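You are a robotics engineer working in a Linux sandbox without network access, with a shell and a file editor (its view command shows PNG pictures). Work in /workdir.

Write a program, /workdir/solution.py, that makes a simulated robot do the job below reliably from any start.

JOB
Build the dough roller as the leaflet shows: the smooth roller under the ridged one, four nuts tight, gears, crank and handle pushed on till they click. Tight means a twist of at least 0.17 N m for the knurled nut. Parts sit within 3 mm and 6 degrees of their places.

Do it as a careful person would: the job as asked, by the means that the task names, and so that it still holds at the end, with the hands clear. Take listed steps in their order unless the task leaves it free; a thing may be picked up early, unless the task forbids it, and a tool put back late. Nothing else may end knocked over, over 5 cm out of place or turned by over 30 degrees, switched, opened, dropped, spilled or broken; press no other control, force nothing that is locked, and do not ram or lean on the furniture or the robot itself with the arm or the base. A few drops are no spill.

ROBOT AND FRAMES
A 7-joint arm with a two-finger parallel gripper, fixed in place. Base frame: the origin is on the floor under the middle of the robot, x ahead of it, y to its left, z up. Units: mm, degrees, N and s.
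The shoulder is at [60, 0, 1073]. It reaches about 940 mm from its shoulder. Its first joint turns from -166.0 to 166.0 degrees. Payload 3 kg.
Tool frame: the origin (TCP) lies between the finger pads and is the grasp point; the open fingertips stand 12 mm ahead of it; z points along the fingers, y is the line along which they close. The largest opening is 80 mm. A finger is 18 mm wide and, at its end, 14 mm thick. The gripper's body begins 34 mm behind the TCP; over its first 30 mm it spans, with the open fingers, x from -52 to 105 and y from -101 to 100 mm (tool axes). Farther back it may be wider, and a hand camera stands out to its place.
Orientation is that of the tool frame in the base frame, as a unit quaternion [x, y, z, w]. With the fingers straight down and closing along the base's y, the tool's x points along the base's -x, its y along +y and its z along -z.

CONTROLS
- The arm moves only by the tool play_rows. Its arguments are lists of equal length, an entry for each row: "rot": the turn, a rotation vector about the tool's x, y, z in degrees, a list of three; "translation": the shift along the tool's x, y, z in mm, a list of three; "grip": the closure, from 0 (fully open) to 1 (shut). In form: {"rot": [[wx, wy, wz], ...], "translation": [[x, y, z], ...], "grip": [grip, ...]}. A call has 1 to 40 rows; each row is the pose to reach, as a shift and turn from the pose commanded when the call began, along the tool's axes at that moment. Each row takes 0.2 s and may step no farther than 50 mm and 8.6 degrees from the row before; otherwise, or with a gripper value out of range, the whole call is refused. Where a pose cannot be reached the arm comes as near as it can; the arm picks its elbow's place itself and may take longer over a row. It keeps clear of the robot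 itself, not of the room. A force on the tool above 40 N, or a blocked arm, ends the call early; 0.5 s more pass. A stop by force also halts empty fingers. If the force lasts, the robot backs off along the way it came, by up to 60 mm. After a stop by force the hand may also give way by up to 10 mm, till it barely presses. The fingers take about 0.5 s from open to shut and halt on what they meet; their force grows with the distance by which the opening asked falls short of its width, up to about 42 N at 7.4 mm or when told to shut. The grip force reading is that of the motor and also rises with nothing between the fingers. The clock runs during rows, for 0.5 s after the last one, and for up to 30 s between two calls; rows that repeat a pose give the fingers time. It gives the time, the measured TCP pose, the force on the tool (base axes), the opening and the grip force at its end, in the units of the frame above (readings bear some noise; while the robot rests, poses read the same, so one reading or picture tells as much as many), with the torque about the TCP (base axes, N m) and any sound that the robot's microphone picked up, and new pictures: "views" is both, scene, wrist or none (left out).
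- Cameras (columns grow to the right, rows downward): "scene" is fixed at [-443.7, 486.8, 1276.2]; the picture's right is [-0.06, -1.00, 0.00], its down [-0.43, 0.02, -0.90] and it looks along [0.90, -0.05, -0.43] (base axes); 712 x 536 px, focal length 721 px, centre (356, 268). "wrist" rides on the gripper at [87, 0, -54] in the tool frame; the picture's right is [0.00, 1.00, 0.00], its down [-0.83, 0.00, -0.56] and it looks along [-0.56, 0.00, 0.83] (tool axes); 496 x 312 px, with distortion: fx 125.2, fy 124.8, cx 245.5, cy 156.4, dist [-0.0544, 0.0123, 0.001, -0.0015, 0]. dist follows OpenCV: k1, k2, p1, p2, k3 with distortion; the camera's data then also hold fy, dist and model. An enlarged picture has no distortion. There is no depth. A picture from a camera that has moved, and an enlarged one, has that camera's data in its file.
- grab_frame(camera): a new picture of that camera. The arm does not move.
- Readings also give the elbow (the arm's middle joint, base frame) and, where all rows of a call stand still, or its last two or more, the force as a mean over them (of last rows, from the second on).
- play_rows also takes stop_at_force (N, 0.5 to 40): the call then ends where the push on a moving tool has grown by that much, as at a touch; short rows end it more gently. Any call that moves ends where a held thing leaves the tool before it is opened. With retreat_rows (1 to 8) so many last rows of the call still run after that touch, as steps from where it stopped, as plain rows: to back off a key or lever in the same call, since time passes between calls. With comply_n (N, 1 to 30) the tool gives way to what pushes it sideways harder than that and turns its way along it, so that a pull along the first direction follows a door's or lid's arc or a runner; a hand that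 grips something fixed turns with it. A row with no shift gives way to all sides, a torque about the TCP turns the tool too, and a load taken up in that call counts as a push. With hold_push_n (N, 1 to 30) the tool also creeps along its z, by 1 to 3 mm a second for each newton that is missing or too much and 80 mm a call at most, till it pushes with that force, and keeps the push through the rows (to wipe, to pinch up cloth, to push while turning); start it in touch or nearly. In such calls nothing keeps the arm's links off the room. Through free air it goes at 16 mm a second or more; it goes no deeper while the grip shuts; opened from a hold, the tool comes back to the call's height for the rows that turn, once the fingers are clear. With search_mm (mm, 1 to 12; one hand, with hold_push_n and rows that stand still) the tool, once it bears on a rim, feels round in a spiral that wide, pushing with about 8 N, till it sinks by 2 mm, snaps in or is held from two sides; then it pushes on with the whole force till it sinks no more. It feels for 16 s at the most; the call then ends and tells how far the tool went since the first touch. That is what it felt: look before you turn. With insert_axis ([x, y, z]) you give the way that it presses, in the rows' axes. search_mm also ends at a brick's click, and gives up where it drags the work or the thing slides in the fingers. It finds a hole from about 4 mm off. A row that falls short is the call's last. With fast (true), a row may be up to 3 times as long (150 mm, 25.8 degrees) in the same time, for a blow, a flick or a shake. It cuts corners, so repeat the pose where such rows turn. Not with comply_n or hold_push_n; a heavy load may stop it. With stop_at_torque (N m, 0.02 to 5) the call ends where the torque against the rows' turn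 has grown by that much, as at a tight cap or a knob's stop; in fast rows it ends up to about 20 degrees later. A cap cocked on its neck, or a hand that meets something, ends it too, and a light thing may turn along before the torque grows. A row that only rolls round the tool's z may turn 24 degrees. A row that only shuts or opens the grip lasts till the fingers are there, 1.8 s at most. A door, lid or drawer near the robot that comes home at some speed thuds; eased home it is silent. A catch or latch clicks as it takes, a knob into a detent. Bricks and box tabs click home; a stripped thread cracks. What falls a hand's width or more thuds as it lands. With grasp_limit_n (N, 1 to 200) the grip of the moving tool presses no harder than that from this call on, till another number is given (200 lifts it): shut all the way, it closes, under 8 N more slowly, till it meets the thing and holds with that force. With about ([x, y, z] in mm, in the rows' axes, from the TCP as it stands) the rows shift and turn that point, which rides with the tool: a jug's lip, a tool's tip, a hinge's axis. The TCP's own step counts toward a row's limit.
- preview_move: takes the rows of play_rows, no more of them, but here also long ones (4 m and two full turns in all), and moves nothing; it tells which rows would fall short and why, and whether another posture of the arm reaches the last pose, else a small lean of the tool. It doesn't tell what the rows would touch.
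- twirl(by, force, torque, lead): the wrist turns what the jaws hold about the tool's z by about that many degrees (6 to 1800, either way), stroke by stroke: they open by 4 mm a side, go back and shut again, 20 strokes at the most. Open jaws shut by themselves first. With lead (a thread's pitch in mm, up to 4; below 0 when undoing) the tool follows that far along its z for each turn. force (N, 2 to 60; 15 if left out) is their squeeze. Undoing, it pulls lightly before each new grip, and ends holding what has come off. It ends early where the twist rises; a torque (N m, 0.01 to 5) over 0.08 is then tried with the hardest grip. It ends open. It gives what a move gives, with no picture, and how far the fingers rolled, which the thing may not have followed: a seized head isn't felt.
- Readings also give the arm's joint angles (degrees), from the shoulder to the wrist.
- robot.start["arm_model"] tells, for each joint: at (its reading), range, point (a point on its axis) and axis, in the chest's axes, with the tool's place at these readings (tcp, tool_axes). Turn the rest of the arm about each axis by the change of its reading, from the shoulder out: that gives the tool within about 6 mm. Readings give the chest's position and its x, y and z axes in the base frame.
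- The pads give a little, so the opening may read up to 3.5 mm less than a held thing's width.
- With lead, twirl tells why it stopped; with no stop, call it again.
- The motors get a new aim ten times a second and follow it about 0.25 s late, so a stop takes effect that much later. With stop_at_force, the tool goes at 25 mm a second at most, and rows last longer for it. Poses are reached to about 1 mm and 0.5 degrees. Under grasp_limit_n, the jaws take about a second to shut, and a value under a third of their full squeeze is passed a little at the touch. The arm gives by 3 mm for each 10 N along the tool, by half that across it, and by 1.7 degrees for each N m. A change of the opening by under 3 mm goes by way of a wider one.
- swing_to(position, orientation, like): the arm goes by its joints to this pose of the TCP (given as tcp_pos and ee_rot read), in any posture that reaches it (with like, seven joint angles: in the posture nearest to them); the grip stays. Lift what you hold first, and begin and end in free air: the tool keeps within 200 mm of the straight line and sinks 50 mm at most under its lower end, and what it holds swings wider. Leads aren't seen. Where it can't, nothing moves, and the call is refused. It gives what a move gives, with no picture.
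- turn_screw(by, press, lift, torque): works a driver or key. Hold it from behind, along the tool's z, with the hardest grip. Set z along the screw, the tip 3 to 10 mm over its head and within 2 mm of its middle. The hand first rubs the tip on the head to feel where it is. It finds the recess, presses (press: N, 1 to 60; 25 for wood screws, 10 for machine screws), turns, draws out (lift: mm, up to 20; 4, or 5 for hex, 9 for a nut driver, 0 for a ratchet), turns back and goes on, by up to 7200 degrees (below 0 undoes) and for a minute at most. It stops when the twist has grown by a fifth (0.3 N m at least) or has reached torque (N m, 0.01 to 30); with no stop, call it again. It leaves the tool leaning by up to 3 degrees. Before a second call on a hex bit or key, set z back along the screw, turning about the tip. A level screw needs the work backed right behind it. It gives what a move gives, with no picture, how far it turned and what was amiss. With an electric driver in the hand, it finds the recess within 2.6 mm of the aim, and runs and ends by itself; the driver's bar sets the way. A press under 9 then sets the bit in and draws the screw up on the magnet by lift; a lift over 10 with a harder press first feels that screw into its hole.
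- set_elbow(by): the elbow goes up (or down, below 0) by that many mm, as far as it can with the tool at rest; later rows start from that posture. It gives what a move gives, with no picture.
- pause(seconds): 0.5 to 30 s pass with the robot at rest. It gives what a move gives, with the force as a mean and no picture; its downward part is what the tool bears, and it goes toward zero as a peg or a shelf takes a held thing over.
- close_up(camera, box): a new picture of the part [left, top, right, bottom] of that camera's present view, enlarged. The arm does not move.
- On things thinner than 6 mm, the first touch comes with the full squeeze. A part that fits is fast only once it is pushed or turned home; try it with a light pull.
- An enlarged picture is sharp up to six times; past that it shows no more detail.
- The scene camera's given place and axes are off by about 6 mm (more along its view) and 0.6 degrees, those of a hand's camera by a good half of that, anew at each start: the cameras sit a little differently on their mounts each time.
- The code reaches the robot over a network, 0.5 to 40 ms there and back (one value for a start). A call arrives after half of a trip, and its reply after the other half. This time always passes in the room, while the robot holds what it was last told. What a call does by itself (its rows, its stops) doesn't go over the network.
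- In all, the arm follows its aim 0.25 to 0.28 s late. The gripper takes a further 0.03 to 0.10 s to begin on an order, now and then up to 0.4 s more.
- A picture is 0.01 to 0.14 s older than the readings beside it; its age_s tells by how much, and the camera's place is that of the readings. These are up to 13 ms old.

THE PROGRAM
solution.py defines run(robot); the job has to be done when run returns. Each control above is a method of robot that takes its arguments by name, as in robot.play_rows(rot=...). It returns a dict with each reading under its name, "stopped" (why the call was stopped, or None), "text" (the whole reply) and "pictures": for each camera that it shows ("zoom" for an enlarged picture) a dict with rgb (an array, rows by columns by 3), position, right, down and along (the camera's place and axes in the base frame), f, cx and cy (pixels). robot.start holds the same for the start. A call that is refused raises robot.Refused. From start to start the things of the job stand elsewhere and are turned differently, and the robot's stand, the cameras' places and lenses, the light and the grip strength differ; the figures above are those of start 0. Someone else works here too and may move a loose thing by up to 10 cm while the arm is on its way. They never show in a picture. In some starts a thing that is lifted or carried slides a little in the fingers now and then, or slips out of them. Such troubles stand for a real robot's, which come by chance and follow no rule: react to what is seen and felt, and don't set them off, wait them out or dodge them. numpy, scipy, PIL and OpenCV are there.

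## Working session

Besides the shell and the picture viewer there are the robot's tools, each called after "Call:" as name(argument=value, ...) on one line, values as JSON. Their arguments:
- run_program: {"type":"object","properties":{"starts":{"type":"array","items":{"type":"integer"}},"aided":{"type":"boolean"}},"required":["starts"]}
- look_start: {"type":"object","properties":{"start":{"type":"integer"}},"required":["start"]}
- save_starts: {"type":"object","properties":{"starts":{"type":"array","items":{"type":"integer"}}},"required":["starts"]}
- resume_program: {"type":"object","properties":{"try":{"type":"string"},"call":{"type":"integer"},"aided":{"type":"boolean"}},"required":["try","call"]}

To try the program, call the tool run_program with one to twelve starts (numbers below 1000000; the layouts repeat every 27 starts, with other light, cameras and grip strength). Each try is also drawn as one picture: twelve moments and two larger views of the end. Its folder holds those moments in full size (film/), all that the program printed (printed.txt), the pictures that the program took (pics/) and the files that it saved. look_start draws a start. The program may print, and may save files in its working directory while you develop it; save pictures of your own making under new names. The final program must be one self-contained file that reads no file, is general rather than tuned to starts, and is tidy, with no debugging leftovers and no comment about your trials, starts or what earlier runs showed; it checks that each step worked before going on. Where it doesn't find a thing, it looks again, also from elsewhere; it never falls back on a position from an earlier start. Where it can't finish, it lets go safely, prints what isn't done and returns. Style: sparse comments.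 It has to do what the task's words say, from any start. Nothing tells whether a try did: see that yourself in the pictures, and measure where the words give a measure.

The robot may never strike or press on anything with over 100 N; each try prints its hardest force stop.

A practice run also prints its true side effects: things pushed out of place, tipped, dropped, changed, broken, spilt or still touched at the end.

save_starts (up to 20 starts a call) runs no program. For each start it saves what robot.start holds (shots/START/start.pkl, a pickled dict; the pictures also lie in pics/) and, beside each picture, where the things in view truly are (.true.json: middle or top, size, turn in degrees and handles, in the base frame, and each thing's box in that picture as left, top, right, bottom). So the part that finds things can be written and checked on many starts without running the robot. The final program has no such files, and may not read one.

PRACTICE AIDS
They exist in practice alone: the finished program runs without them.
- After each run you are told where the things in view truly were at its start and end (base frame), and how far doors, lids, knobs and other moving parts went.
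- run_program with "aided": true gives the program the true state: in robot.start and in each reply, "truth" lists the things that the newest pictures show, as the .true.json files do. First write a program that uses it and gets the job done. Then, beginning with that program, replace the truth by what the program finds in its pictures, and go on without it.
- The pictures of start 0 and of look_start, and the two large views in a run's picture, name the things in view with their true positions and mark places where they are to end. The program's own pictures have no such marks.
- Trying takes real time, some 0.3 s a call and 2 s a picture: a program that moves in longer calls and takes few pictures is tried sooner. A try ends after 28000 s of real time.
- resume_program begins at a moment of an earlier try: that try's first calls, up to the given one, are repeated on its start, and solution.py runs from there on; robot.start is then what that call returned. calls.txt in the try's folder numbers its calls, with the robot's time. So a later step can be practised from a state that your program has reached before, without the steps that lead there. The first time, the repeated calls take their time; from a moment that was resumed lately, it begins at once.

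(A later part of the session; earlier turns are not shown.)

```bash
cd /workdir/dev; cat src/d_view.py src/f_arm.py
```

```text
# ---------------------------------------------------------------- pictures


class View:
    """A picture with its camera; mount corrects the camera's given place."""

    def __init__(self, picture, mount=None, blockers=(), cast=None, to_frame=np.eye(4)):
        self.rgb = np.asarray(picture['rgb'])[..., :3]
        self.height, self.width = self.rgb.shape[:2]
        axes = np.column_stack([picture[k] for k in ('right', 'down', 'along')])
        self.given = to_frame @ pose(picture['position'], Rotation.from_matrix(axes).as_matrix())
        self.focal = np.array([picture['f'], picture.get('fy', picture['f'])], float)
        self.centre = np.array([picture['cx'], picture['cy']], float) - 0.5
        self.dist = np.asarray(picture.get('dist', np.zeros(5)), float)
        self.blockers, self.cast = list(blockers), cast
        self.correct(np.eye(4) if mount is None else mount)
        self._smooth = None

    def correct(self, mount):
        self.T = self.given @ mount
        self.eye = self.T[:3, 3]
        self.to_camera = inv(self.T)

    @property
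    def smooth(self):
        """Brightness and two colour differences."""
        if self._smooth is None:
            mix = np.array([[1 / 3, 1 / 3, 1 / 3], [-1.3, 0, 1.3], [-0.7, 1.4, -0.7]])
            self._smooth = cv2.GaussianBlur(cv2.transform(np.sqrt(self.rgb.astype(np.float32) + 8) * 16, mix), (0, 0), 0.8)
        return self._smooth

    def pixels(self, q):
        """Pixels of points in the camera's frame."""
        xy = q[..., :2] / np.maximum(q[..., 2:], 1.0)
        if self.dist.any():
            k1, k2, p1, p2, k3 = self.dist
            xy = np.clip(xy, -4, 4)
            x, y = xy[..., 0], xy[..., 1]
            r2 = x * x + y * y
            gain = 1 + r2 * (k1 + r2 * (k2 + r2 * k3))
            xy = np.stack([x * gain + 2 * p1 * x * y + p2 * (r2 + 2 * x * x),
                           y * gain + p1 * (r2 + 2 * y * y) + 2 * p2 * x * y], -1)
        return xy * self.focal + self.centre

    def project(self, points):
        return self.pixels(apply(self.to_camera, points))

    def inside(self, uv, margin=3):
        return ((uv > margin) & (uv < np.array([self.width, self.height]) - 1 - margin)).all(-1)

    def rays(self, uv):
        K = np.array([[self.focal[0], 0, self.centre[0]], [0, self.focal[1], self.centre[1]], [0, 0, 1]])
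        xy = cv2.undistortPointsIter(np.asarray(uv, float).reshape(-1, 1, 2), K, self.dist, None, None,
                                     (cv2.TERM_CRITERIA_COUNT, 25, 0)).reshape(-1, 2)
        return unit(np.column_stack([xy, np.ones(len(xy))]) @ self.T[:3, :3].T)

    def blocked(self, points, count=None):
        hidden = np.zeros(len(points), bool)
        for shape, T, grow in self.blockers[:count]:
            back = inv(T)
            hidden |= shape.hides(apply(back, self.eye), apply(back, points), grow)
        return hidden

    def sample(self, image, uv):
        uv = uv.astype(np.float32)
        flat = uv.reshape(len(uv), -1, 2)
        out = cv2.remap(image, flat[..., 0], flat[..., 1], cv2.INTER_LINEAR, borderMode=cv2.BORDER_REPLICATE)
        return out.reshape(uv.shape[:-1] + image.shape[2:])

    def find_edges(self, uv, normals, reach):
        """Offset along each normal to the likeliest edge, and that edge's contrast."""
        steps = np.arange(-2 * int(reach + 3), 2 * int(reach + 3) + 1) * 0.5
        along = normals[:, ::-1] * [1, -1]
        grid = (uv[:, None, None] + steps[None, :, None, None] * normals[:, None, None]
                + np.array([-1.2, 0, 1.2])[None, None, :, None] * along[:, None, None])
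        profile = self.sample(self.smooth, grid).mean(2)
        slope = np.linalg.norm(profile[:, 2:] - profile[:, :-2], axis=2)
        left, mid, right = slope[:, :-2], slope[:, 1:-1], slope[:, 2:]
        at = steps[2:-2]
        merit = np.where((mid >= left) & (mid > right), np.sqrt(mid), 0) * np.exp(-(at / reach) ** 2)
        i, best = np.arange(len(uv)), merit.argmax(1)
        l, m, r = left[i, best], mid[i, best], right[i, best]
        fine = np.clip(0.25 * (r - l) / np.maximum(2 * m - l - r, 1e-3), -0.25, 0.25)
        return at[best] + fine, np.where(merit[i, best] > 0, m, 0)


def seen_edges(view, shape, M, world=None):
    """The shape's edge points that the view shows; M takes the shape to the camera."""
    points, ways, weights = shape.outline(inv(M)[:3, 3])
    q = apply(M, points)
    uv = view.pixels(q)
    along = view.pixels(apply(M, points + 0.1 * ways)) - uv
    keep = view.inside(uv) & (q[:, 2] > 10) & (np.linalg.norm(along, axis=1) > 0.025 * view.focal[0] / np.abs(q[:, 2]))
    if view.blockers and keep.any():
        keep &= ~view.blocked(apply(view.T, q))
    return points[keep], uv[keep], unit(along[keep])[:, ::-1] * [1, -1], weights[keep]


class Fit:
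    """Parameters x, the share of edges found, their spread in pixels, and how well x is fixed."""

    def __init__(self, x, share, spread, count, sigma):
        self.x, self.share, self.spread, self.count, self.sigma = x, share, spread, count, sigma


def fit_edges(terms, loose, reaches=(4, 3, 2, 1.2, 0.8, 0.6), x0=None):
    """Fits parameters to edges. A term is (view, shape, f), where f(x) takes the shape to the camera."""
    loose = np.asarray(loose, float)
    x = np.zeros(len(loose)) if x0 is None else np.array(x0, float)
    result = Fit(x, 0.0, 9.0, 0, loose)
    for reach in reaches:
        J, e, w, prior, scale = [], [], [], [], []
        for view, shape, place in terms:
            M = place(x)
            points, uv, normals, weights = seen_edges(view, shape, M)
            if len(points) < 3:
                continue
            pixels = max(1.5, reach * view.focal[0] / np.median(apply(M, points)[:, 2]))
            offset, contrast = view.find_edges(uv, normals, min(pixels, 30))
            J.append(np.column_stack([((view.pixels(apply(place(x + d), points)) - uv) * normals).sum(1) / 0.01
                                      for d in 0.01 * np.eye(len(x))]))
            e.append(offset)
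            w.append(weights * np.clip((contrast - 0.8) / 4, 0, 1))
            prior.append(weights)
            scale.append(np.full(len(uv), pixels))
        if not J:
            return result
        J = np.vstack(J)
        e, w, prior, scale = (np.concatenate(a) for a in (e, w, prior, scale))
        dx = np.zeros(len(x))
        for width in (1.0, 0.6, 0.35, 0.35):
            robust = w / (1 + ((e - J @ dx) / np.maximum(width * scale, 0.7)) ** 2) ** 2
            H = (J.T * robust) @ J / 4 + np.diag(loose ** -2.0)
            dx = np.linalg.solve(H, J.T @ (robust * e) / 4 - x / loose ** 2)
        x = x + dx
        left = np.abs(e - J @ dx)
        near = np.clip(2.0 - left, 0, 1)
        result = Fit(x, float((w * near).sum() / prior.sum()),
                     float(np.sqrt((w * near * left ** 2).sum() / max((w * near).sum(), 1e-9))),
                     int(len(e)), np.sqrt(np.diag(np.linalg.inv(H))))
    return result


def best_fit(terms, loose, tries=0, good=0.88, **options):
    """Fits from further starting points while too few of the edges are found."""
    loose, dice = np.asarray(loose, float), np.random.default_rng(0)
    best = fit_edges(terms, loose, **options)
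    for k in range(tries):
        if best.share > good:
            break
        kick = dice.normal(size=len(loose)) * loose
        x0 = best.x + kick * (dice.random(len(loose)) < 0.4) if k % 2 else kick * 0.8
        fit = fit_edges(terms, loose, x0=x0, **options)
        best = max(best, fit, key=lambda f: f.share - 0.004 * ((f.x / loose) ** 2).sum())
    return best


def fit_pose(views, shape, T, loose=(8, 8, 8, 8, 8, 8), frame=None, **options):
    """Refines the pose T; loose gives the freedom along and about the axes of frame."""
    axes = np.eye(3) if frame is None else frame[:3, :3]

    def moved(x):
        return pose(T[:3, 3] + axes @ x[:3], turn(axes @ x[3:6]) @ T[:3, :3])

    result = best_fit([(v, shape, lambda x, v=v: v.to_camera @ moved(x)) for v in views], loose, **options)
    result.T = moved(result.x)
    return result
# ---------------------------------------------------------------- arm

CAMERA = np.array([87.0, 0.0, -53.0])
SIGHT = unit([-0.56, 0.0, 0.83])
BODY = [((-20, -103, -128), (20, 103, -34)), ((-44, -44, -255), (44, 44, -100)), ((-32, -32, -100), (32, 32, -86)),
        ((-52, -17, -85), (-29, 17, -39)), ((69, -15, -82), (107, 15, -41)),
        ((28, -6, -100), (52, 6, -75)), ((50, -6, -90), (76, 6, -64))]


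def hand_boxes(opening):
    """Low and high corners of the hand's boxes in the tool's frame; the first four are the fingers."""
    w = opening / 2
    fingers = [((-9, w, -8), (9, w + 14, 12)), ((-9, -w - 14, -8), (9, -w, 12)),
               ((-10.5, w + 1, -34), (10.5, w + 26, -8)), ((-10.5, -w - 26, -34), (10.5, -w - 1, -8))]
    return np.array(fingers + BODY, float)


def hand_shape(opening):
    s = Shape()
    for lo, hi in hand_boxes(opening)[:5]:
        s.box(lo, hi, edges=False)
    return s.done()


def spin_of(T):
    """The heading that the hand's camera would look along with the lean taken out."""
    x, z = T[..., :3, 0], T[..., :3, 2]
    return heading((z - Z) * x[..., 2:] / (z[..., 2:] - 1) - x)


def tool_axes(spin, lean=(0, 0, 0)):
    return turn(lean) @ turn(Z, spin) @ DOWN


class Kinematics:
    """The arm's joints, in the frame that to_frame leads to from the robot's."""

    def __init__(self, start, to_frame):
        model = start['arm_model']
        chest = to_frame @ pose(start['chest position'], np.array(start['chest axes']).T)
        self.rest = np.array(model['at'], float)
        self.range = np.array(model['range'], float)
        self.range[3, 0] = 30.0
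        self.points = apply(chest, model['point'])
        self.axes = unit(np.array(model['axis']) @ chest[:3, :3].T)
        self.tool = to_frame @ pose(start['tcp_pos'], Rotation.from_quat(start['ee_rot']).as_matrix())
        self.shoulder, self.ahead = self.points[0], heading(chest[:3, 0])

    def forward(self, q):
        R, t = np.tile(np.eye(3), (len(q), 1, 1)), np.zeros((len(q), 3))
        points, axes = [], []
        for j in range(7):
            points.append(R @ self.points[j] + t)
            axes.append(R @ self.axes[j])
            R = R @ Rotation.from_rotvec(np.radians(q[:, j] - self.rest[j])[:, None] * self.axes[j]).as_matrix()
            t = points[-1] - R @ self.points[j]
        return R @ self.tool[:3, :3], R @ self.tool[:3, 3] + t, np.stack(points, 1), np.stack(axes, 1)

    def solve(self, poses):
        """Joint angles, room to the joints' ends (below 0: out of reach), and the joints' places."""
        poses = np.asarray(poses).reshape(-1, 4, 4)
        q = np.tile([0.0, 25, 0, 105, 0, 50, 0], (len(poses), 1))
        azimuth = heading(poses[:, :3, 3] - 150 * poses[:, :3, 2] - self.shoulder)
        q[:, 0] = wrap(azimuth - self.ahead)
        q[:, 6] = wrap(azimuth - spin_of(poses) + 45) - 45
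        ease = np.array([1, 1, 0.6, 1, 1, 1, 1])
        for _ in range(20):
            R, p, points, axes = self.forward(q)
            miss = np.hstack([(poses[:, :3, 3] - p) / 300,
                              Rotation.from_matrix(poses[:, :3, :3] @ R.transpose(0, 2, 1)).as_rotvec()])
            J = np.concatenate([np.cross(axes, p[:, None] - points) / 300, axes], 2) * ease[:, None]
            step = np.degrees(J @ np.linalg.solve(J.transpose(0, 2, 1) @ J + 1e-3 * np.eye(6), miss[..., None]))[..., 0] * ease
            q = np.clip(q + step / np.maximum(1, np.abs(step).max(1, keepdims=True) / 20), *self.range.T)
        room = np.minimum(q - self.range[:, 0], self.range[:, 1] - q).min(1)
        error = 300 * np.linalg.norm(miss, axis=1)
        return q, np.where(error < 1, room, -error), points


def between(A, B, count):
    turning = rotvec(B[:3, :3] @ A[:3, :3].T)
    return [pose(A[:3, 3] + k * (B[:3, 3] - A[:3, 3]), turn(turning * k) @ A[:3, :3])
            for k in (np.arange(count) + 1) / count]


def line(A, B, step=40.0):
    return between(A, B, int(max(norm(B[:3, 3] - A[:3, 3]) / step, norm(rotvec(inv(A) @ B)) / 8)) + 1)


class Arm:
    """The robot's arm and hand camera, with poses in a frame of choice."""

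    def __init__(self, robot):
        self.robot = robot
        self.camera = View(robot.start['pictures']['wrist'])
        self.mount, self.cast = np.eye(4), None
        self.reply, self.heard = robot.start, ''
        self.to_frame = np.eye(4)
        self.rebase(np.eye(4))
        self.aim_opening(self.width)

    def rebase(self, T):
        self.to_frame = inv(T) @ self.to_frame
        self.kinematics = Kinematics(self.robot.start, self.to_frame)
        self.take(self.reply)

    def take(self, reply):
        self.reply = reply
        self.T = self.to_frame @ pose(reply['tcp_pos'], Rotation.from_quat(reply['ee_rot']).as_matrix())
        self.width = reply['grip_width']
        self.force = self.to_frame[:3, :3] @ reply.get('mean force', reply['wrist_force'])
        self.q = np.array(reply['joint angles'], float)
        self.stopped = reply.get('stopped')
        self.text = reply.get('text', '').lower()
        self.heard += self.text
        return not self.stopped

    def play(self, poses, **options):
        """Runs through these tool poses and comes to rest; false if the robot stopped on the way."""
        while poses:
            back = inv(self.T)
            rows, poses = [back @ T for T in poses[:38]], poses[38:]
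            rows += rows[-1:] * 2
            if not self.take(self.robot.play_rows(rot=[rotvec(D).tolist() for D in rows],
                                                  translation=[D[:3, 3].tolist() for D in rows],
                                                  grip=[self.closure] * len(rows), **options)):
                return False
            if poses:
                poses = line(self.T, poses[0], 45) + poses[1:]
        return True

    def move(self, T, step=40.0, **options):
        return self.play(line(self.T, T, step), **options)

    def shift(self, d, step=40.0, **options):
        return self.move(shifted(self.T, d), step, **options)

    def off(self, T):
        return norm(T[:3, 3] - self.T[:3, 3]), norm(rotvec(inv(T) @ self.T))

    def push(self, direction, force, **options):
        """Bears on something with a steady force."""
        return self.play([self.T], hold_push_n=force, insert_axis=(direction @ self.T[:3, :3]).tolist(), **options)

    def aim_opening(self, opening):
        self.closure = float(np.clip(1 - opening / 80, 0, 1))

    def grip(self, opening, **options):
        self.aim_opening(opening)
        return self.play([self.T], **options)

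    def reaches(self, T, room=3.0):
        return self.kinematics.solve(T)[1].min() > room

    def within_reach(self, T, room=6.0, most=400):
        inward = unit((self.kinematics.shoulder - T[:3, 3]) * [1, 1, 0])
        poses = [shifted(T, d * inward) for d in np.linspace(0, most, 17)]
        return poses[int(np.argmax(self.kinematics.solve(poses)[1] > room))]

    def over(self, T, height):
        return T if T[2, 3] >= height else self.within_reach(raised(T, height), 1.0, 64)

    def travel(self, T, height):
        """Up to that height, round the shoulder, and down to T; false if it did not get there."""
        start, over = self.over(self.T, height), self.over(T, height)
        rising = line(self.T, start, 30) + [start] if start[2, 3] > self.T[2, 3] + 3 else []
        if not self.play(rising + self.arc(start, over)):
            return False
        like = self.kinematics.solve(over)[0][0]
        if self.off(over)[0] > 12 or self.off(over)[1] > 4:
            note('swing', self.off(over), self.q, like)  # dev
            if not self.swing(over, like):
                return False
        elif abs(self.q[2] - like[2]) > 30:
            self.take(self.robot.set_elbow(by=150))
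            note('elbow', self.off(over), self.q, like)  # dev
        return T[2, 3] > height - 3 and self.off(T)[0] < 5 or self.play(line(self.T, over, 10) + line(over, T, 30))

    def swing(self, T, like):
        T = inv(self.to_frame) @ T
        try:
            return self.take(self.robot.swing_to(position=T[:3, 3].tolist(), like=like.tolist(),
                                                 orientation=Rotation.from_matrix(T[:3, :3]).as_quat().tolist()))
        except self.robot.Refused:
            return False

    def arc(self, A, B):
        centre = self.kinematics.shoulder
        ends = []
        for T, near in ((A, -self.q[6]), (B, -self.kinematics.solve(B)[0][0, 6])):
            d = T[:3, 3] - centre
            azimuth = self.kinematics.ahead + wrap(heading(d) - self.kinematics.ahead)
            lean = turn(Z, -azimuth) @ rotvec(align(-Z, T[:3, 2]))
            ends.append(np.array([azimuth, norm(d[:2]), d[2], near + wrap(spin_of(T) - azimuth - near), *lean]))

        def at(k):
            s = ends[0] + k * (ends[1] - ends[0])
            about = turn(Z, s[0])
            return pose(centre + about @ [s[1], 0, s[2]], about @ tool_axes(s[3], s[4:]))

        probe = [at(k) for k in np.linspace(0, 1, 7)]
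        need = max(max(norm(a[:3, 3] - b[:3, 3]) / 44, norm(rotvec(inv(a) @ b)) / 8) for a, b in zip(probe, probe[1:]))
        steps = np.ones(int(6 * need) + 1)
        if len(steps) > 1:
            steps = np.concatenate([[0.5], steps[1:], [0.5]])
        return [at(k) for k in np.cumsum(steps) / steps.sum()]

    def view(self, picture):
        view = View(picture, self.mount, [(hand_shape(self.width), self.T, 1.5)], self.cast, self.to_frame)
        view.hand = (self.T, self.width)  # dev
        return view

    def wide_picture(self):
        return self.view(self.robot.grab_frame(camera='wrist')['pictures']['wrist'])

    def picture(self, points, zoom=6.0):
        """An enlarged picture of the hand's camera round these points."""
        q = (apply(inv(self.T), points) - CAMERA) @ np.column_stack([Y, np.cross(SIGHT, Y), SIGHT])
        xy = q[:, :2] / np.maximum(q[:, 2:], 20)
        r2 = np.minimum((xy ** 2).sum(1, keepdims=True), 4)
        camera = self.camera
        uv = xy * (1 + r2 * (camera.dist[0] + r2 * camera.dist[1])) * camera.focal + camera.centre
        size = np.array([camera.width, camera.height], float)
        uv = np.clip(uv, 0, size)
        half = size / 2 * np.clip((np.ptp(uv, axis=0) / size).max(), 1 / zoom, 0.95)
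        middle = np.clip((uv.min(0) + uv.max(0)) / 2, half, size - half)
        reply = self.robot.close_up(camera='wrist', box=[*(middle - half).tolist(), *(middle + half).tolist()])
        return self.view(reply['pictures']['zoom'])
```

```bash
cd /workdir/dev; cat src/g_survey.py src/h_world.py
```

```text
# ---------------------------------------------------------------- the base and the camera's mount


class Trouble(Exception):
    """A step that did not work."""


def look_pose(target, R, distance):
    return pose(target - R @ (CAMERA + distance * SIGHT), R)


def around(shape, T, margin):
    return apply(T, shape.corners + margin * np.sign(shape.corners - shape.middle))


def locate_base(arm):
    scene, shoulder = View(arm.robot.start['pictures']['scene']), arm.kinematics.shoulder
    guesses = find_base([scene, arm.camera], shoulder)
    for attempt, azimuth in enumerate((0, 35, -35, 70, 15, -15, 50, -50)):
        if guesses:
            offset = guesses[0][1][:3, 3] - shoulder
            azimuth, radius = heading(offset) + 8 * (attempt % 3), np.clip(norm(offset[:2]) - 130 + 40 * (attempt % 3), 330, 650)
        else:
            radius = 420
        arm.travel(pose(shoulder + turn(Z, azimuth) @ [radius, 0, 0], tool_axes(azimuth)), shoulder[2])
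        guesses = find_base([scene, arm.wide_picture()], shoulder)
        if guesses:
            T = guesses[0][1]
            view = arm.picture(around(BASE, T, 50))
            away = unit(T[:3, 3] - scene.eye)
            fit = max((fit_pose([view], BASE, shifted(T, d * away), (25, 25, 25, 0.5, 0.5, 5),
                                reaches=(20, 16, 12, 9, 6, 4, 3, 2, 1.2)) for d in (0, -25, 25, -50, 50)), key=lambda f: f.share)
            note('base', guesses[0][0], fit.share, fit.spread, fit.T[:3, 3])  # dev
            if fit.share > 0.72:
                return fit.T
            guesses = guesses[attempt % 2:]
    raise Trouble('the base was not found')


def board_colour(views):
    points = np.array([(x, y, 0) for x in range(-200, 201, 10) for y in range(-120, 121, 10) if abs(x) > 110 or abs(y) > 85])
    rgb = np.vstack([v.rgb[uv[seen, 1], uv[seen, 0]] for v in views for uv, seen in [in_view(v, points)]]).astype(float)
    rgb = rgb[(rgb.max(1) < 245) & (rgb.max(1) > 50)]
    return np.median(rgb / rgb.mean(1, keepdims=True), axis=0)


def touch_plate(arm):
    """By how much the base's plate lies higher than the pictures say."""
    T = max((pose((0, 0, PLATE + 12), tool_axes(spin)) for spin in (0, 180)), key=lambda T: arm.kinematics.solve(T)[1][0])
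    arm.aim_opening(0)
    arm.travel(shifted(T, 20 * Z), 200)
    arm.move(shifted(T, -6 * Z), 4, stop_at_force=3)
    arm.push(-Z, 4)
    error = arm.T[2, 3] - T[2, 3]
    note('touch', error, arm.force)  # dev
    felt = arm.force[2] > 1.5 and abs(error) < 5
    arm.aim_opening(80)
    arm.shift(10 * Z)
    return error if felt else 0.0


def calibrate(arm):
    """Fits the camera's mount and the base together, from all round, and takes the kit's frame."""
    arm.rebase(locate_base(arm))
    views = []
    for spin, lean in ((0, 22), (90, 25), (90, -22), (250, 0), (180, 22)):
        T = look_pose((0, 0, 70), tool_axes(spin, lean * X), 340)
        if arm.reaches(T) and arm.travel(T, 230):
            views.append(arm.picture(around(BASE, np.eye(4), 15)))

    def adjust(loose, reaches):
        terms = [(v, BASE, lambda x, v=v: inv(v.given @ arm.mount @ twist(x[6:])) @ twist(x[:6])) for v in views]
        fit = best_fit(terms, loose, 20, 0.9, reaches=reaches)
        note('mount', fit.x, fit.share, fit.spread, len(views))  # dev
        if fit.share < 0.7:
            raise Trouble('the base could not be measured')
        arm.mount = arm.mount @ twist(fit.x[6:])
        rebase(twist(fit.x[:6]))

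    def rebase(T):
        arm.rebase(T)
        for view in views:
            view.given = inv(T) @ view.given
            view.correct(arm.mount)

    adjust((7, 7, 7, 0.3, 0.3, 1.5, 4, 4, 6, 0.5, 0.5, 0.5), (12, 9, 6, 4, 3, 2, 1.2, 0.8, 0.6, 0.6))
    error = touch_plate(arm)
    arm.mount = arm.mount @ pose(-error * np.array([0, np.cross(SIGHT, Y)[2], SIGHT[2]]))
    rebase(pose(error * Z))
    adjust((1, 1, 0.03, 0.03, 0.03, 0.3, 2, 2, 2, 0.3, 0.3, 0.3), (1.5, 1, 0.8, 0.6))
    note('frame', inv(arm.to_frame)[:3, 3], np.degrees(inv(arm.to_frame)[:2, 2]))  # dev
    for view in views:
        view.blockers = []
    arm.cast = board_colour(views)


def survey(arm, stations):
    """Enlarged pictures of the work surface from these (x, spin)."""
    views = []
    for x, spin in stations:
        if not arm.travel(arm.within_reach(pose((x, -20, 300), tool_axes(spin))), 300):
            continue
        for ahead, side in itertools.product((-100, 110), (-170, 170) if spin == 90 else (-70, 70)):
            cell = [(x, -10, 20) + turn(Z, spin) @ [ahead + 130 * a, side + 190 * b, 0] for a, b in SIGNS]
            if abs(np.mean(cell, 0)[0]) < 520:
                views.append(arm.picture(cell))
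    return views
# ---------------------------------------------------------------- what stands where


class Thing:
    def __init__(self, kind, T, built=False):
        self.kind, self.shape, self.built = kind, kind.shape, built
        self.failed, self.free = [], False
        self.put(T)

    def put(self, T):
        """Takes a new pose; a round part's turn about its axis is set level."""
        axis = self.kind.axis
        if axis is not None:
            way = T[:3, :3] @ axis
            facing = turn(Z, heading(way)) if axis[0] else np.eye(3)
            T = pose(T[:3, 3], align(facing @ axis, way) @ facing)
        self.T = T

    @property
    def middle(self):
        return apply(self.T, self.shape.middle)

    @property
    def corners(self):
        return apply(self.T, self.shape.corners)


def floor_at(points, margin=2.0):
    on_board = ((points[..., :2] > BOARD[0] - margin) & (points[..., :2] < BOARD[1] + margin)).all(-1)
    return np.where(on_board, 0.0, TABLE)


def gaps(points, poses, lo, hi):
    """For each pose, the least distance from the points to boxes that ride with it."""
    least = np.full(len(poses), 99.0)
    lo, hi = (np.broadcast_to(a, (len(poses),) + a.shape[-2:]).astype(np.float32) for a in (lo, hi))
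    middle, half = (lo + hi) / 2, (hi - lo) / 2
    for i in np.array_split(np.arange(len(poses)), len(poses) // 60 + 1) if len(poses) else ():
        corners = box_corners(poses[i], lo[i], hi[i]).reshape(-1, 3)
        near = points[((points > corners.min(0) - 30) & (points < corners.max(0) + 30)).all(1)]
        if len(near):
            q = (poses[i, :3, :3].transpose(0, 2, 1) @ (near.T - poses[i, :3, 3:])).astype(np.float32)
            for b in range(lo.shape[1]):
                d = np.abs(q - middle[i, b, :, None]) - half[i, b, :, None]
                least[i] = np.minimum(least[i], np.maximum(np.maximum(d[:, 0], d[:, 1]), d[:, 2]).min(1))
    return np.minimum(least, 30)


def box_corners(poses, lo, hi):
    pick = np.array(list(itertools.product((False, True), repeat=3)))
    corners = np.where(pick, hi[..., None, :], lo[..., None, :]).reshape(len(poses), 8 * lo.shape[-2], 3)
    return corners @ poses[:, :3, :3].transpose(0, 2, 1) + poses[:, None, :3, 3]


def jaw_boxes(inner, outer):
    """The hand's boxes, with the fingers anywhere between two openings."""
    inner, outer = np.broadcast_arrays(np.atleast_1d(inner) / 2, np.atleast_1d(outer) / 2)
    lo, hi = (np.tile(corner, (len(inner), 1, 1)) for corner in hand_boxes(0).transpose(1, 0, 2))
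    lo[:, [0, 2], 1] += inner[:, None]
    hi[:, [0, 2], 1] += outer[:, None]
    lo[:, [1, 3], 1] -= outer[:, None]
    hi[:, [1, 3], 1] -= inner[:, None]
    return lo, hi


class World:
    def __init__(self):
        self.base = np.eye(4)
        self.things = []
        self.cradles = []
        self.unknown = []

    def bodies(self, *without):
        return ([(BASE, self.base), (EASEL, np.eye(4))] + [(kind.cradle, T) for kind, T in self.cradles]
                + [(t.shape, t.T) for t in self.things if t not in without])

    def points(self, *without):
        return np.vstack([apply(T, shape.skin) for shape, T in self.bodies(*without) + [(CLUTTER, T) for T in self.unknown]])

    def loose(self, kind=None):
        return [t for t in self.things if not t.built and kind in (None, t.kind)]

    def built(self, kind=None):
        return [t for t in self.things if t.built and kind in (None, t.kind)]

    def missing(self, kind):
        return kind.count - len(self.loose(kind)) - len(self.built(kind))

    def move_base(self, D):
        self.base = D @ self.base
        for thing in self.built():
            thing.T = D @ thing.T

    def note_cradle(self, thing):
        kind, T = thing.kind, thing.T
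        if kind.cradle and abs(T[2, 3] + kind.cradle.lo[2]) < 3.5 and abs(T[2, 0]) < 0.08:
            self.cradles = [(k, P) for k, P in self.cradles if k is not kind or norm(P[:3, 3] - T[:3, 3]) > 30]
            self.cradles.append((kind, pose((*T[:2, 3], -kind.cradle.lo[2]), turn(Z, heading(T[:3, 0])))))

    def clashes(self, kind, T):
        paint = apply(T, kind.paint)
        return any(shape.holds(apply(inv(P), paint), 1.0).mean() > 0.15 for shape, P in self.bodies() if shape is not kind.cradle)


def hand_room(points, poses, inner, outer):
    """The hand's least distance from the points and the work surface."""
    lo, hi = (np.broadcast_to(a, (len(poses),) + a.shape[1:]) for a in jaw_boxes(inner, outer))
    corners = box_corners(poses, lo, hi)
    room = (corners[..., 2] - floor_at(corners)).min(1) + 0.5
    for part in (slice(0, 4), slice(4, None)):
        i = np.flatnonzero(room > 0)
        room[i] = np.minimum(room[i], gaps(points, poses[i], lo[i, part], hi[i, part]))
    return room


def load_room(points, poses, shape):
    """The least distance of a carried shape at these poses from the points."""
    return gaps(points, poses, np.array([h.min(0) for h in shape.hulls]), np.array([h.max(0) for h in shape.hulls]))


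def arm_room(points, joints):
    """The least distance of the wrist and forearm from the points and the work surface."""
    centres = np.stack([joints[:, 5] + k * (joints[:, 3] - joints[:, 5]) for k in (0, 0.25, 0.5)], 1)
    high = points[points[:, 2] > 30][::3]
    return np.minimum(cKDTree(high).query(centres)[0], centres[..., 2]).min(1) - 75


def at_rest(kind, T):
    """The nearby pose in which the part would lie level on the board, the table or its cradle, if there is one."""
    ups = [S[:3, :3] @ up for up, _, _ in kind.rests for S in kind.symmetry] + kind.lies
    if kind.axis is not None:
        level = T[2, :3] - (T[2, :3] @ kind.axis) * kind.axis
        ups += [unit(level)] if norm(level) > 0.5 else []
    up = T[:3, :3] @ max(ups, key=lambda u: T[2, :3] @ u)
    R = align(up, Z) @ T[:3, :3]
    drop = -(kind.shape.corners @ R[2]).min()
    heights = [drop + floor_at(T[:3, 3])] + ([-kind.cradle.lo[2]] if kind.cradle and abs(R[2, 0]) < 0.1 else [])
    return [pose((*T[:2, 3], z), R) for z in heights if abs(z - T[2, 3]) < 7 and angle(up, Z) < 12]


def refine(views, kind, T, reaches=(3, 2, 1.5, 1, 0.7), tries=0):
    """The best fit near T; lying level counts for a little more than leaning."""
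    free = fit_pose(views, kind.shape, T, (5, 5, 4, 4, 4, 5), reaches=reaches, tries=tries)
    level = [fit_pose(views, kind.shape, P, (3, 3, 0.4, 0.2, 0.2, 5), reaches=reaches[-4:]) for P in at_rest(kind, free.T)]
    return max(level + [free], key=lambda f: f.share - 0.04 * (f is free))


def evidence(views, shape, T, rival):
    """Edges found less edges missed, among those that the rival pose would not have."""
    total = 0.0
    others = cKDTree(apply(rival, shape.rows[:, :3]))
    for view in views:
        M = view.to_camera @ T
        points, uv, normals, weights = seen_edges(view, shape, M)
        own = (others.query(apply(T, points))[0] > 2.2) & (cKDTree(shape.rows[:, :3]).query(points)[0] < 0.01) if len(points) else []
        if np.any(own):
            scale = view.focal[0] / norm(M[:3, 3])
            offset, contrast = view.find_edges(uv[own], normals[own], max(1.5, 0.8 * scale))
            hit = np.clip((contrast - 1) / 5, 0, 1) * (np.abs(offset) < max(1.2, 0.7 * scale))
            total += min(1.0, scale / 2) * (weights[own] * (hit - 0.4)).sum()
    return total


def right_way_round(views, kind, T, trust=0.0):
    for twin in kind.twins:
        rival = T @ twin
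        lead = evidence(views, kind.shape, T, rival) - evidence(views, kind.shape, rival, T) + 0.7 * (T[2, 2] - rival[2, 2]) * (kind.axis is None)
        note('  twin', kind.name, lead, T[2, 2])  # dev
        if lead + trust < 0:
            T = rival
    return T


def agreement(views, kind, T):
    return match(views, kind, T[None, :3, :3], T[None, :3, 3])[0]


def locate(views, kind, spots, rests, heights, world):
    """Poses of the missing parts of a kind, which clash with nothing known."""
    found = []
    for T in search(views, kind, spots, rests, heights):
        if not world.clashes(kind, T):
            fit = refine(views, kind, T, (3, 2, 1.5, 1))
            agreed = agreement(views, kind, fit.T)
            skin = apply(fit.T, kind.shape.skin)
            if fit.share > 0.45 and agreed > 0.22 and (skin[:, 2] - floor_at(skin, -8)).min() > -4:
                found.append((fit.share + agreed, fit.T))
    chosen = []
    for merit, T in sorted(found, key=lambda f: -f[0]):
        paint = apply(T, kind.paint)
        if len(chosen) < world.missing(kind) and not any(kind.shape.holds(apply(inv(P), paint), 2.0).any() for P in chosen):
            note('  found', kind.name, merit, T[:3, 3], T[2, :3])  # dev
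            chosen.append(right_way_round(views, kind, T))
    return chosen


def update(world, views, spots, heights=(0, -10), thorough=False):
    """Strikes out the loose parts that these views do not show where they were, and looks for the missing ones."""
    for thing in world.loose():
        paint = apply(thing.T, thing.kind.paint)
        clear = [v for v in views if in_view(v, paint)[1].all() and
                 not any(shape.hides(apply(inv(T), v.eye), apply(inv(T), paint)).mean() > 0.3 for shape, T in world.bodies(thing))]
        if clear and agreement(clear, thing.kind, thing.T) < 0.1:
            note('  gone', thing.kind.name, thing.T[:3, 3], agreement(clear, thing.kind, thing.T))  # dev
            world.things.remove(thing)
    world.unknown = []
    for kind in KINDS:
        if world.missing(kind):
            for T in locate(views, kind, spots, kind.rests if thorough else kind.usual, heights, world):
                world.things.append(Thing(kind, T))
                if not thorough:
                    world.note_cradle(world.things[-1])
```

```bash
cd /workdir/dev; cat src/i_plan.py
```

```text
# ---------------------------------------------------------------- planning grasps

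STEEPEST = 62.0
LEAST_ROOM = 2.5


class Grasps:
    """Tool poses in a part's frame, with the width between the pads, the pinch's axis and a cost."""

    def __init__(self, poses, widths, costs):
        self.poses, self.widths, self.costs = np.array(poses), np.array(widths, float), np.array(costs, float)


def grasps_of(kind):
    if not hasattr(kind, 'grasps'):
        pad = np.array(list(itertools.product(np.linspace(-8, 8, 7), [0], np.linspace(-7, 11, 7))))
        rows, known = [], set()
        for closing, width, *grid in kind.pinches:
            poses = []
            for degrees, sign, p in itertools.product(np.arange(0, 360, kind.step), (1, -1), itertools.product(*grid)):
                ahead = turn(closing, degrees) @ across(closing)[0]
                G = pose(p, np.column_stack([np.cross(sign * closing, ahead), sign * closing, ahead]))
                keys = [row.tobytes() for row in np.round(kind.symmetry @ G, 2) + 0.0]
                if keys[0] not in known:
                    known.update(keys)
                    poses.append(G)
            poses = np.array(poses)
            pads = [(pad + side * (width / 2 - 2.2) * Y) @ poses[:, :3, :3].transpose(0, 2, 1) + poses[:, None, :3, 3] for side in (-1, 1)]
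            touch = np.minimum(*(kind.shape.holds(points).mean(1) for points in pads))
            touch /= touch.max()
            lo, hi = jaw_boxes(width, width)
            room = gaps(kind.shape.skin, poses, lo[:, 4:], hi[:, 4:])
            rows += [(G, width, 1.5 * (1 - t) ** 2 + 0.3 * (width > 70)) for G, t, r in zip(poses, touch, room) if t > 0.33 and r > 4]
        kind.grasps = Grasps(*zip(*rows))
    return kind.grasps


class Seat:
    """Where a part is to go: its poses, the way it comes from, and the distance at which it begins to enter.

    short: the distances before its place at which it may be let go. suits picks out the grasps that can do it.
    """

    def __init__(self, poses, way, mouth, short=(0,), suits=lambda G: True):
        self.poses, self.way, self.mouth, self.short, self.suits = poses, way, mouth, short, suits
        self.run = mouth + 18

    def on(self, T):
        return Seat([T @ P for P in self.poses], T[:3, :3] @ self.way, self.mouth, self.short, self.suits)


class Choice:
    """A grasp G at the part's pose T, with the jaws' opening and the distance short of the place."""

    def __init__(self, cost, G, width, T, opening, short):
        self.cost, self.G, self.width, self.T, self.opening, self.short = cost, G, width, T, opening, short
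        self.tool = T @ G


class Plan:
    """A pick, and where the part then goes: to its seat, or down for a new grasp."""

    def __init__(self, cost, thing, pick, place, final):
        self.cost, self.thing, self.pick, self.place, self.final = cost, thing, pick, place, final


def cheapest(options):
    return min((o for o in options if o), key=lambda o: o.cost, default=None)


class Planner:
    def __init__(self, arm, world):
        self.arm, self.world = arm, world

    def choices(self, thing, seat, grasps, wanted, plays, leeway=0.0):
        """For each wanted grasp, its cheapest clear and reachable use at the seat."""
        places = np.array([T @ S for T in seat.poses for S in thing.kind.symmetry])
        g, s = (a.ravel() for a in np.meshgrid(np.flatnonzero(wanted), np.arange(len(places))))
        tilt = np.degrees(np.arccos(np.clip(-(places[s, 2, :3] * grasps.poses[g, :3, 2]).sum(1), -1, 1)))
        g, s, tilt = (a[tilt < STEEPEST + 3 * leeway] for a in (g, s, tilt))
        if not len(g):
            return {}
        tools, widths, least = places[s] @ grasps.poses[g], grasps.widths[g], LEAST_ROOM - leeway
        lever = np.linalg.norm((places[s, :3, 3] - tools[:, :3, 3])[:, :2], axis=1)
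        base = (tilt / 45) ** 2 + thing.kind.heavy * (lever / 30) ** 2
        base += 0.1 * (3 - (tools[:, :3, :3] * self.arm.T[:3, :3]).sum((1, 2)))
        for T in thing.failed:
            base += 3 * (np.linalg.norm(tools[:, :3, 3] - T[:3, 3], axis=1) < 20) * ((tools[:, :3, :3] * T[:3, :3]).sum((1, 2)) > 2.8)
        points = self.world.points(thing)

        def room_along(i, wide, offsets):
            room = np.full(len(i), 99.0)
            for d in offsets:
                j = np.flatnonzero(room > least)
                if len(j):
                    room[j] = np.minimum(room[j], hand_room(points, shifted(tools[i[j]], d), widths[i[j]], wide[j]))
            return room

        cost, opening, short = np.full(len(g), np.inf), np.zeros(len(g)), np.zeros(len(g))
        for gap, play in itertools.product(seat.short, plays):
            extra = gap / 6 + (plays[0] - play) / 12
            i = np.flatnonzero(base + extra < cost)
            wide = np.minimum(widths[i] + play, 80)
            room = room_along(i, wide, np.outer(np.linspace(gap, max(gap, seat.run), int(max(0, seat.run - gap) / 25) + 2), seat.way))
            trial = np.where(room > least, base[i] + extra + (np.maximum(8 - room, 0) / 4) ** 2, np.inf)
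            better = trial < cost[i]
            cost[i[better]], opening[i[better]], short[i[better]] = trial[better], wide[better], gap
        i = np.flatnonzero(np.isfinite(cost))
        rises = np.arange(30, ROD_TOP + 30 - places[0, 2, 3] - seat.run * seat.way[2], 30)
        cost[i[room_along(i, opening[i], seat.run * seat.way + np.outer(rises, Z)) <= least]] = np.inf
        for d in (0, 1):
            i = np.flatnonzero(np.isfinite(cost))
            if len(i):
                _, slack, joints = self.arm.kinematics.solve(shifted(tools[i], np.outer(np.maximum(short[i], d * seat.run), seat.way)))
                fine = (slack > 2 - leeway) & (arm_room(points, joints) > -5 * leeway)
                cost[i] += np.where(fine, (np.maximum(16 - slack, 0) / 14) ** 2, np.inf)
        best = {}
        for i in np.argsort(cost):
            if np.isfinite(cost[i]) and g[i] not in best:
                best[g[i]] = Choice(cost[i], grasps.poses[g[i]], widths[i], places[s[i]], opening[i], short[i])
        return best

    def picks(self, thing, T, indices):
        grasps = grasps_of(thing.kind)
        return self.choices(thing, Seat([T], Z, 27), grasps, np.isin(np.arange(len(grasps.poses)), list(indices)), (15, 7))

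    def fits(self, thing, seat):
        grasps = grasps_of(thing.kind)
        return self.choices(thing, seat, grasps, [seat.suits(G) for G in grasps.poses], (6,))

    def as_held(self, thing, seat, G, width):
        return self.choices(thing, seat, Grasps([G], [width], [0]), [seat.suits(G)], (6,), 2.0).get(0)

    def direct(self, thing, fits):
        """The cheapest pick from which the part can go straight to its seat."""
        costs = grasps_of(thing.kind).costs
        return cheapest(Plan(pick.cost + fits[g].cost + costs[g], thing, pick, fits[g], True)
                        for g, pick in self.picks(thing, thing.T, fits).items())

    def free_spots(self, thing, away, count=3):
        spots = np.array([(x, y, 0.0) for x in range(-390, 400, 20) for y in range(-160, 200, 20)])
        points = self.world.points(None if away else thing)
        room = cKDTree(points[points[:, 2] > 2, :2]).query(spots[:, :2])[0] - thing.shape.radius
        room = np.minimum(room, 30 + np.minimum(spots[:, :2] - BOARD[0], BOARD[1] - spots[:, :2]).min(1) - thing.shape.radius)
        distance = np.linalg.norm((spots - self.arm.kinematics.shoulder)[:, :2], axis=1)
        merit = np.minimum(room, 70) - np.maximum(np.abs(distance - 560) - 80, 0) / 2 - np.linalg.norm(spots - thing.T[:3, 3], axis=1) / 30
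        chosen = []
        for i in np.argsort(-merit):
            if len(chosen) < count and room[i] > 4 and all(norm(spots[i] - p) > 70 for p in chosen):
                chosen.append(spots[i])
        return chosen

    def resting_places(self, thing, away=False, held=False):
        """Poses in which the part can be set down, grouped by the way up: in an empty cradle, and on each firm face."""
        kind = thing.kind
        cradles = [T for k, T in self.world.cradles if k is kind and
                   all(norm(t.T[:3, 3] - T[:3, 3]) > (30 if away or t is not thing else -1 if held else 5) for t in self.world.loose())]
        ups = kind.lies or [up for up, _, _ in kind.rests if steady(kind, align(up, Z)) or kind.cradle and not cradles]
        groups, spots = [cradles] if cradles else [], self.free_spots(thing, away)
        for R in (align(up, Z) for up in ups if spots):
            F = pose((0, 0, -(kind.shape.corners @ R[2]).min()), R)
            groups.append([pose(spot, turn(Z, yaw)) @ F for spot in spots for yaw in range(0, 360, 45)])
        return groups

    def staged(self, thing, fits=None, away=False):
        """A pick and a place to set the part down, from which it is fewer regrasps from its seat."""
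        kind, grasps = thing.kind, grasps_of(thing.kind)
        groups, usable = self.resting_places(thing, away), []
        for group in groups:
            tools = (group[0] @ kind.symmetry)[:, None] @ grasps.poses
            fine = -tools[..., 2, 2] > np.cos(np.radians(STEEPEST))
            widths = np.broadcast_to(grasps.widths, fine.shape)[fine]
            fine[fine] = hand_room(np.zeros((0, 3)), tools[fine], widths, widths + 7) > LEAST_ROOM
            usable.append(fine.any(0))
        picks = self.picks(thing, thing.T, np.flatnonzero(np.any(usable, axis=0))) if groups else {}
        onward = grasps.costs + [0 if fits is None else fits[g].cost if g in fits else np.inf for g in range(len(grasps.costs))]
        best = None
        for regrasps in range(1, 4):
            fresh = [i for i, u in enumerate(usable) if np.isfinite(onward[u]).any()]
            for i in fresh:
                first = sorted((g for g in picks if usable[i][g]), key=lambda g: picks[g].cost + grasps.costs[g])[:40]
                then = [g for g in np.argsort(onward) if usable[i][g] and np.isfinite(onward[g])][:30]
                for T in groups[i] if first else ():
                    plan = cheapest(Plan(picks[g].cost + down.cost + grasps.costs[g] + 2 * regrasps, thing, picks[g], down, False)
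                                    for g, down in self.picks(thing, T, first).items())
                    if plan and (not best or plan.cost < best.cost):
                        plan.cost += min((up.cost + onward[g] for g, up in self.picks(thing, T, then).items()), default=np.inf)
                        best = cheapest([best, plan]) if np.isfinite(plan.cost) else best
            if best or not fresh:
                break
            onward = np.where(np.any([usable[i] for i in fresh], axis=0), np.minimum(onward, grasps.costs + 2), onward)
        return best

    def making_room(self, thing, fits):
        """Sets aside a neighbour that keeps the fingers from this part."""
        near = [t for t in self.world.loose() if t is not thing and norm(t.middle - thing.middle) < 230]
        for other in sorted(near, key=lambda t: cKDTree(t.corners).query(apply(thing.T, thing.shape.skin))[0].min()):
            self.world.things.remove(other)
            helps = self.direct(thing, fits) or self.staged(thing, fits)
            self.world.things.append(other)
            plan = helps and self.staged(other, away=True)
            if plan:
                return plan

    def plan(self, things, fits):
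        return (cheapest(self.direct(t, fits) for t in things) or cheapest(self.staged(t, fits) for t in things)
                or cheapest(self.making_room(t, fits) for t in things))

    def renewed(self, plan):
        """The same plan for the part's newly measured pose, if it still holds."""
        thing, old = plan.thing, plan.pick
        pick = self.choices(thing, Seat([thing.T], Z, 27), Grasps([old.G], [old.width], [0]), [True], (15, 7)).get(0)
        if pick and pick.cost < old.cost + 1 and norm(rotvec(inv(pick.tool) @ old.tool)) < 20:
            return Plan(plan.cost, thing, pick, plan.place, plan.final)

    def hemmed_in(self, steps):
        """The loose parts that the growing roller would put out of the fingers' reach."""
        world, later = self.world, World()
        later.base, later.things, later.cradles = world.base, world.built(), world.cradles
        planner = Planner(self.arm, later)
        for i, (kind, step) in enumerate(steps):
            seat = step.on(later.built(CRANK)[0].T if kind is HANDLE else world.base)
            for thing in world.loose(kind) if i and all(k is not kind for k, _ in steps[i + 1:]) else ():
                if not thing.free and norm((thing.middle - world.base[:3, 3])[:2]) < 260:
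                    fits = planner.fits(thing, seat)
                    plan = planner.direct(thing, fits)
                    thing.free = bool(plan) and plan.pick.cost < 4
                    if not thing.free:
                        yield thing, fits
            later.things.append(Thing(kind, seat.poses[0], True))

    def down_as_held(self, thing, G, width):
        return cheapest(self.as_held(thing, Seat(group, Z, 27), G, width) for group in self.resting_places(thing, held=True))


def steady(kind, R):
    """Whether the part stands firm when turned so."""
    corners = kind.shape.corners @ R.T
    foot = corners[corners[:, 2] < corners[:, 2].min() + 0.5, :2].astype(np.float32)
    return len(foot) > 2 and cv2.pointPolygonTest(cv2.convexHull(foot), tuple((R @ kind.shape.middle)[:2]), True) > 7


def leaflet():
    """The steps in order, with their seats on the base; the handle's seat is on the crank."""
    def on_rods(x, height, top):
        mouth = ROD_TOP - top + height
        return Seat([pose((x, 0, top - height / 2))], Z, mouth, sorted({0, *range(10, int(mouth - height - 15), 10)}))

    def axial(G):
        return abs(G[2, 2]) > 0.997 and norm(G[:2, 3]) < 1.6 and -10.5 < G[2, 3] * G[2, 2] < -5.5

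    steps = [(RAMP, Seat([pose((0, RAMP_Y, PLATE + 25))], Z, PEG_TOP - PLATE)), (FEED, Seat([pose((0, FEED_Y, PLATE + 38))], Z, PEG_TOP - PLATE))]
    steps += [(TALL, on_rods(x, 55, LOWER)) for x in (-ROD_X, ROD_X)]
    steps += [(SMOOTH, Seat([pose((0, 0, LOWER))], Z, 40, range(24, 40, 2)))]
    steps += [(MIDDLE, on_rods(x, 42, UPPER)) for x in (-ROD_X, ROD_X)]
    steps += [(RIDGED, Seat([pose((0, 0, UPPER))], Z, 10))]
    steps += [(CAP, on_rods(x, 24, CAP_TOP)) for x in (-ROD_X, ROD_X)]
    steps += [(GUARD, Seat([pose((0, 0, CAP_TOP))], Z, ROD_TOP - CAP_TOP))]
    steps += [(NUT, Seat([pose((a * ROD_X, b * ROD_Y, GUARD_TOP + 7))], Z, ROD_TOP - GUARD_TOP, suits=axial)) for a, b in SIGNS]
    steps += [(GEAR, Seat([pose((COLLAR + 6, 0, z))], X, mouth)) for z, mouth in ((LOWER, 31.5), (UPPER, 13.5))]
    steps += [(CRANK, Seat([pose((COLLAR + 12, 0, LOWER)) @ S for S in spins(X, 15)], X, 19.5, suits=lambda G: abs(G[1, 1]) > 0.9))]
    return steps + [(HANDLE, Seat([pose((17 + 22.5, -THROW, 0))], X, 28))]
```

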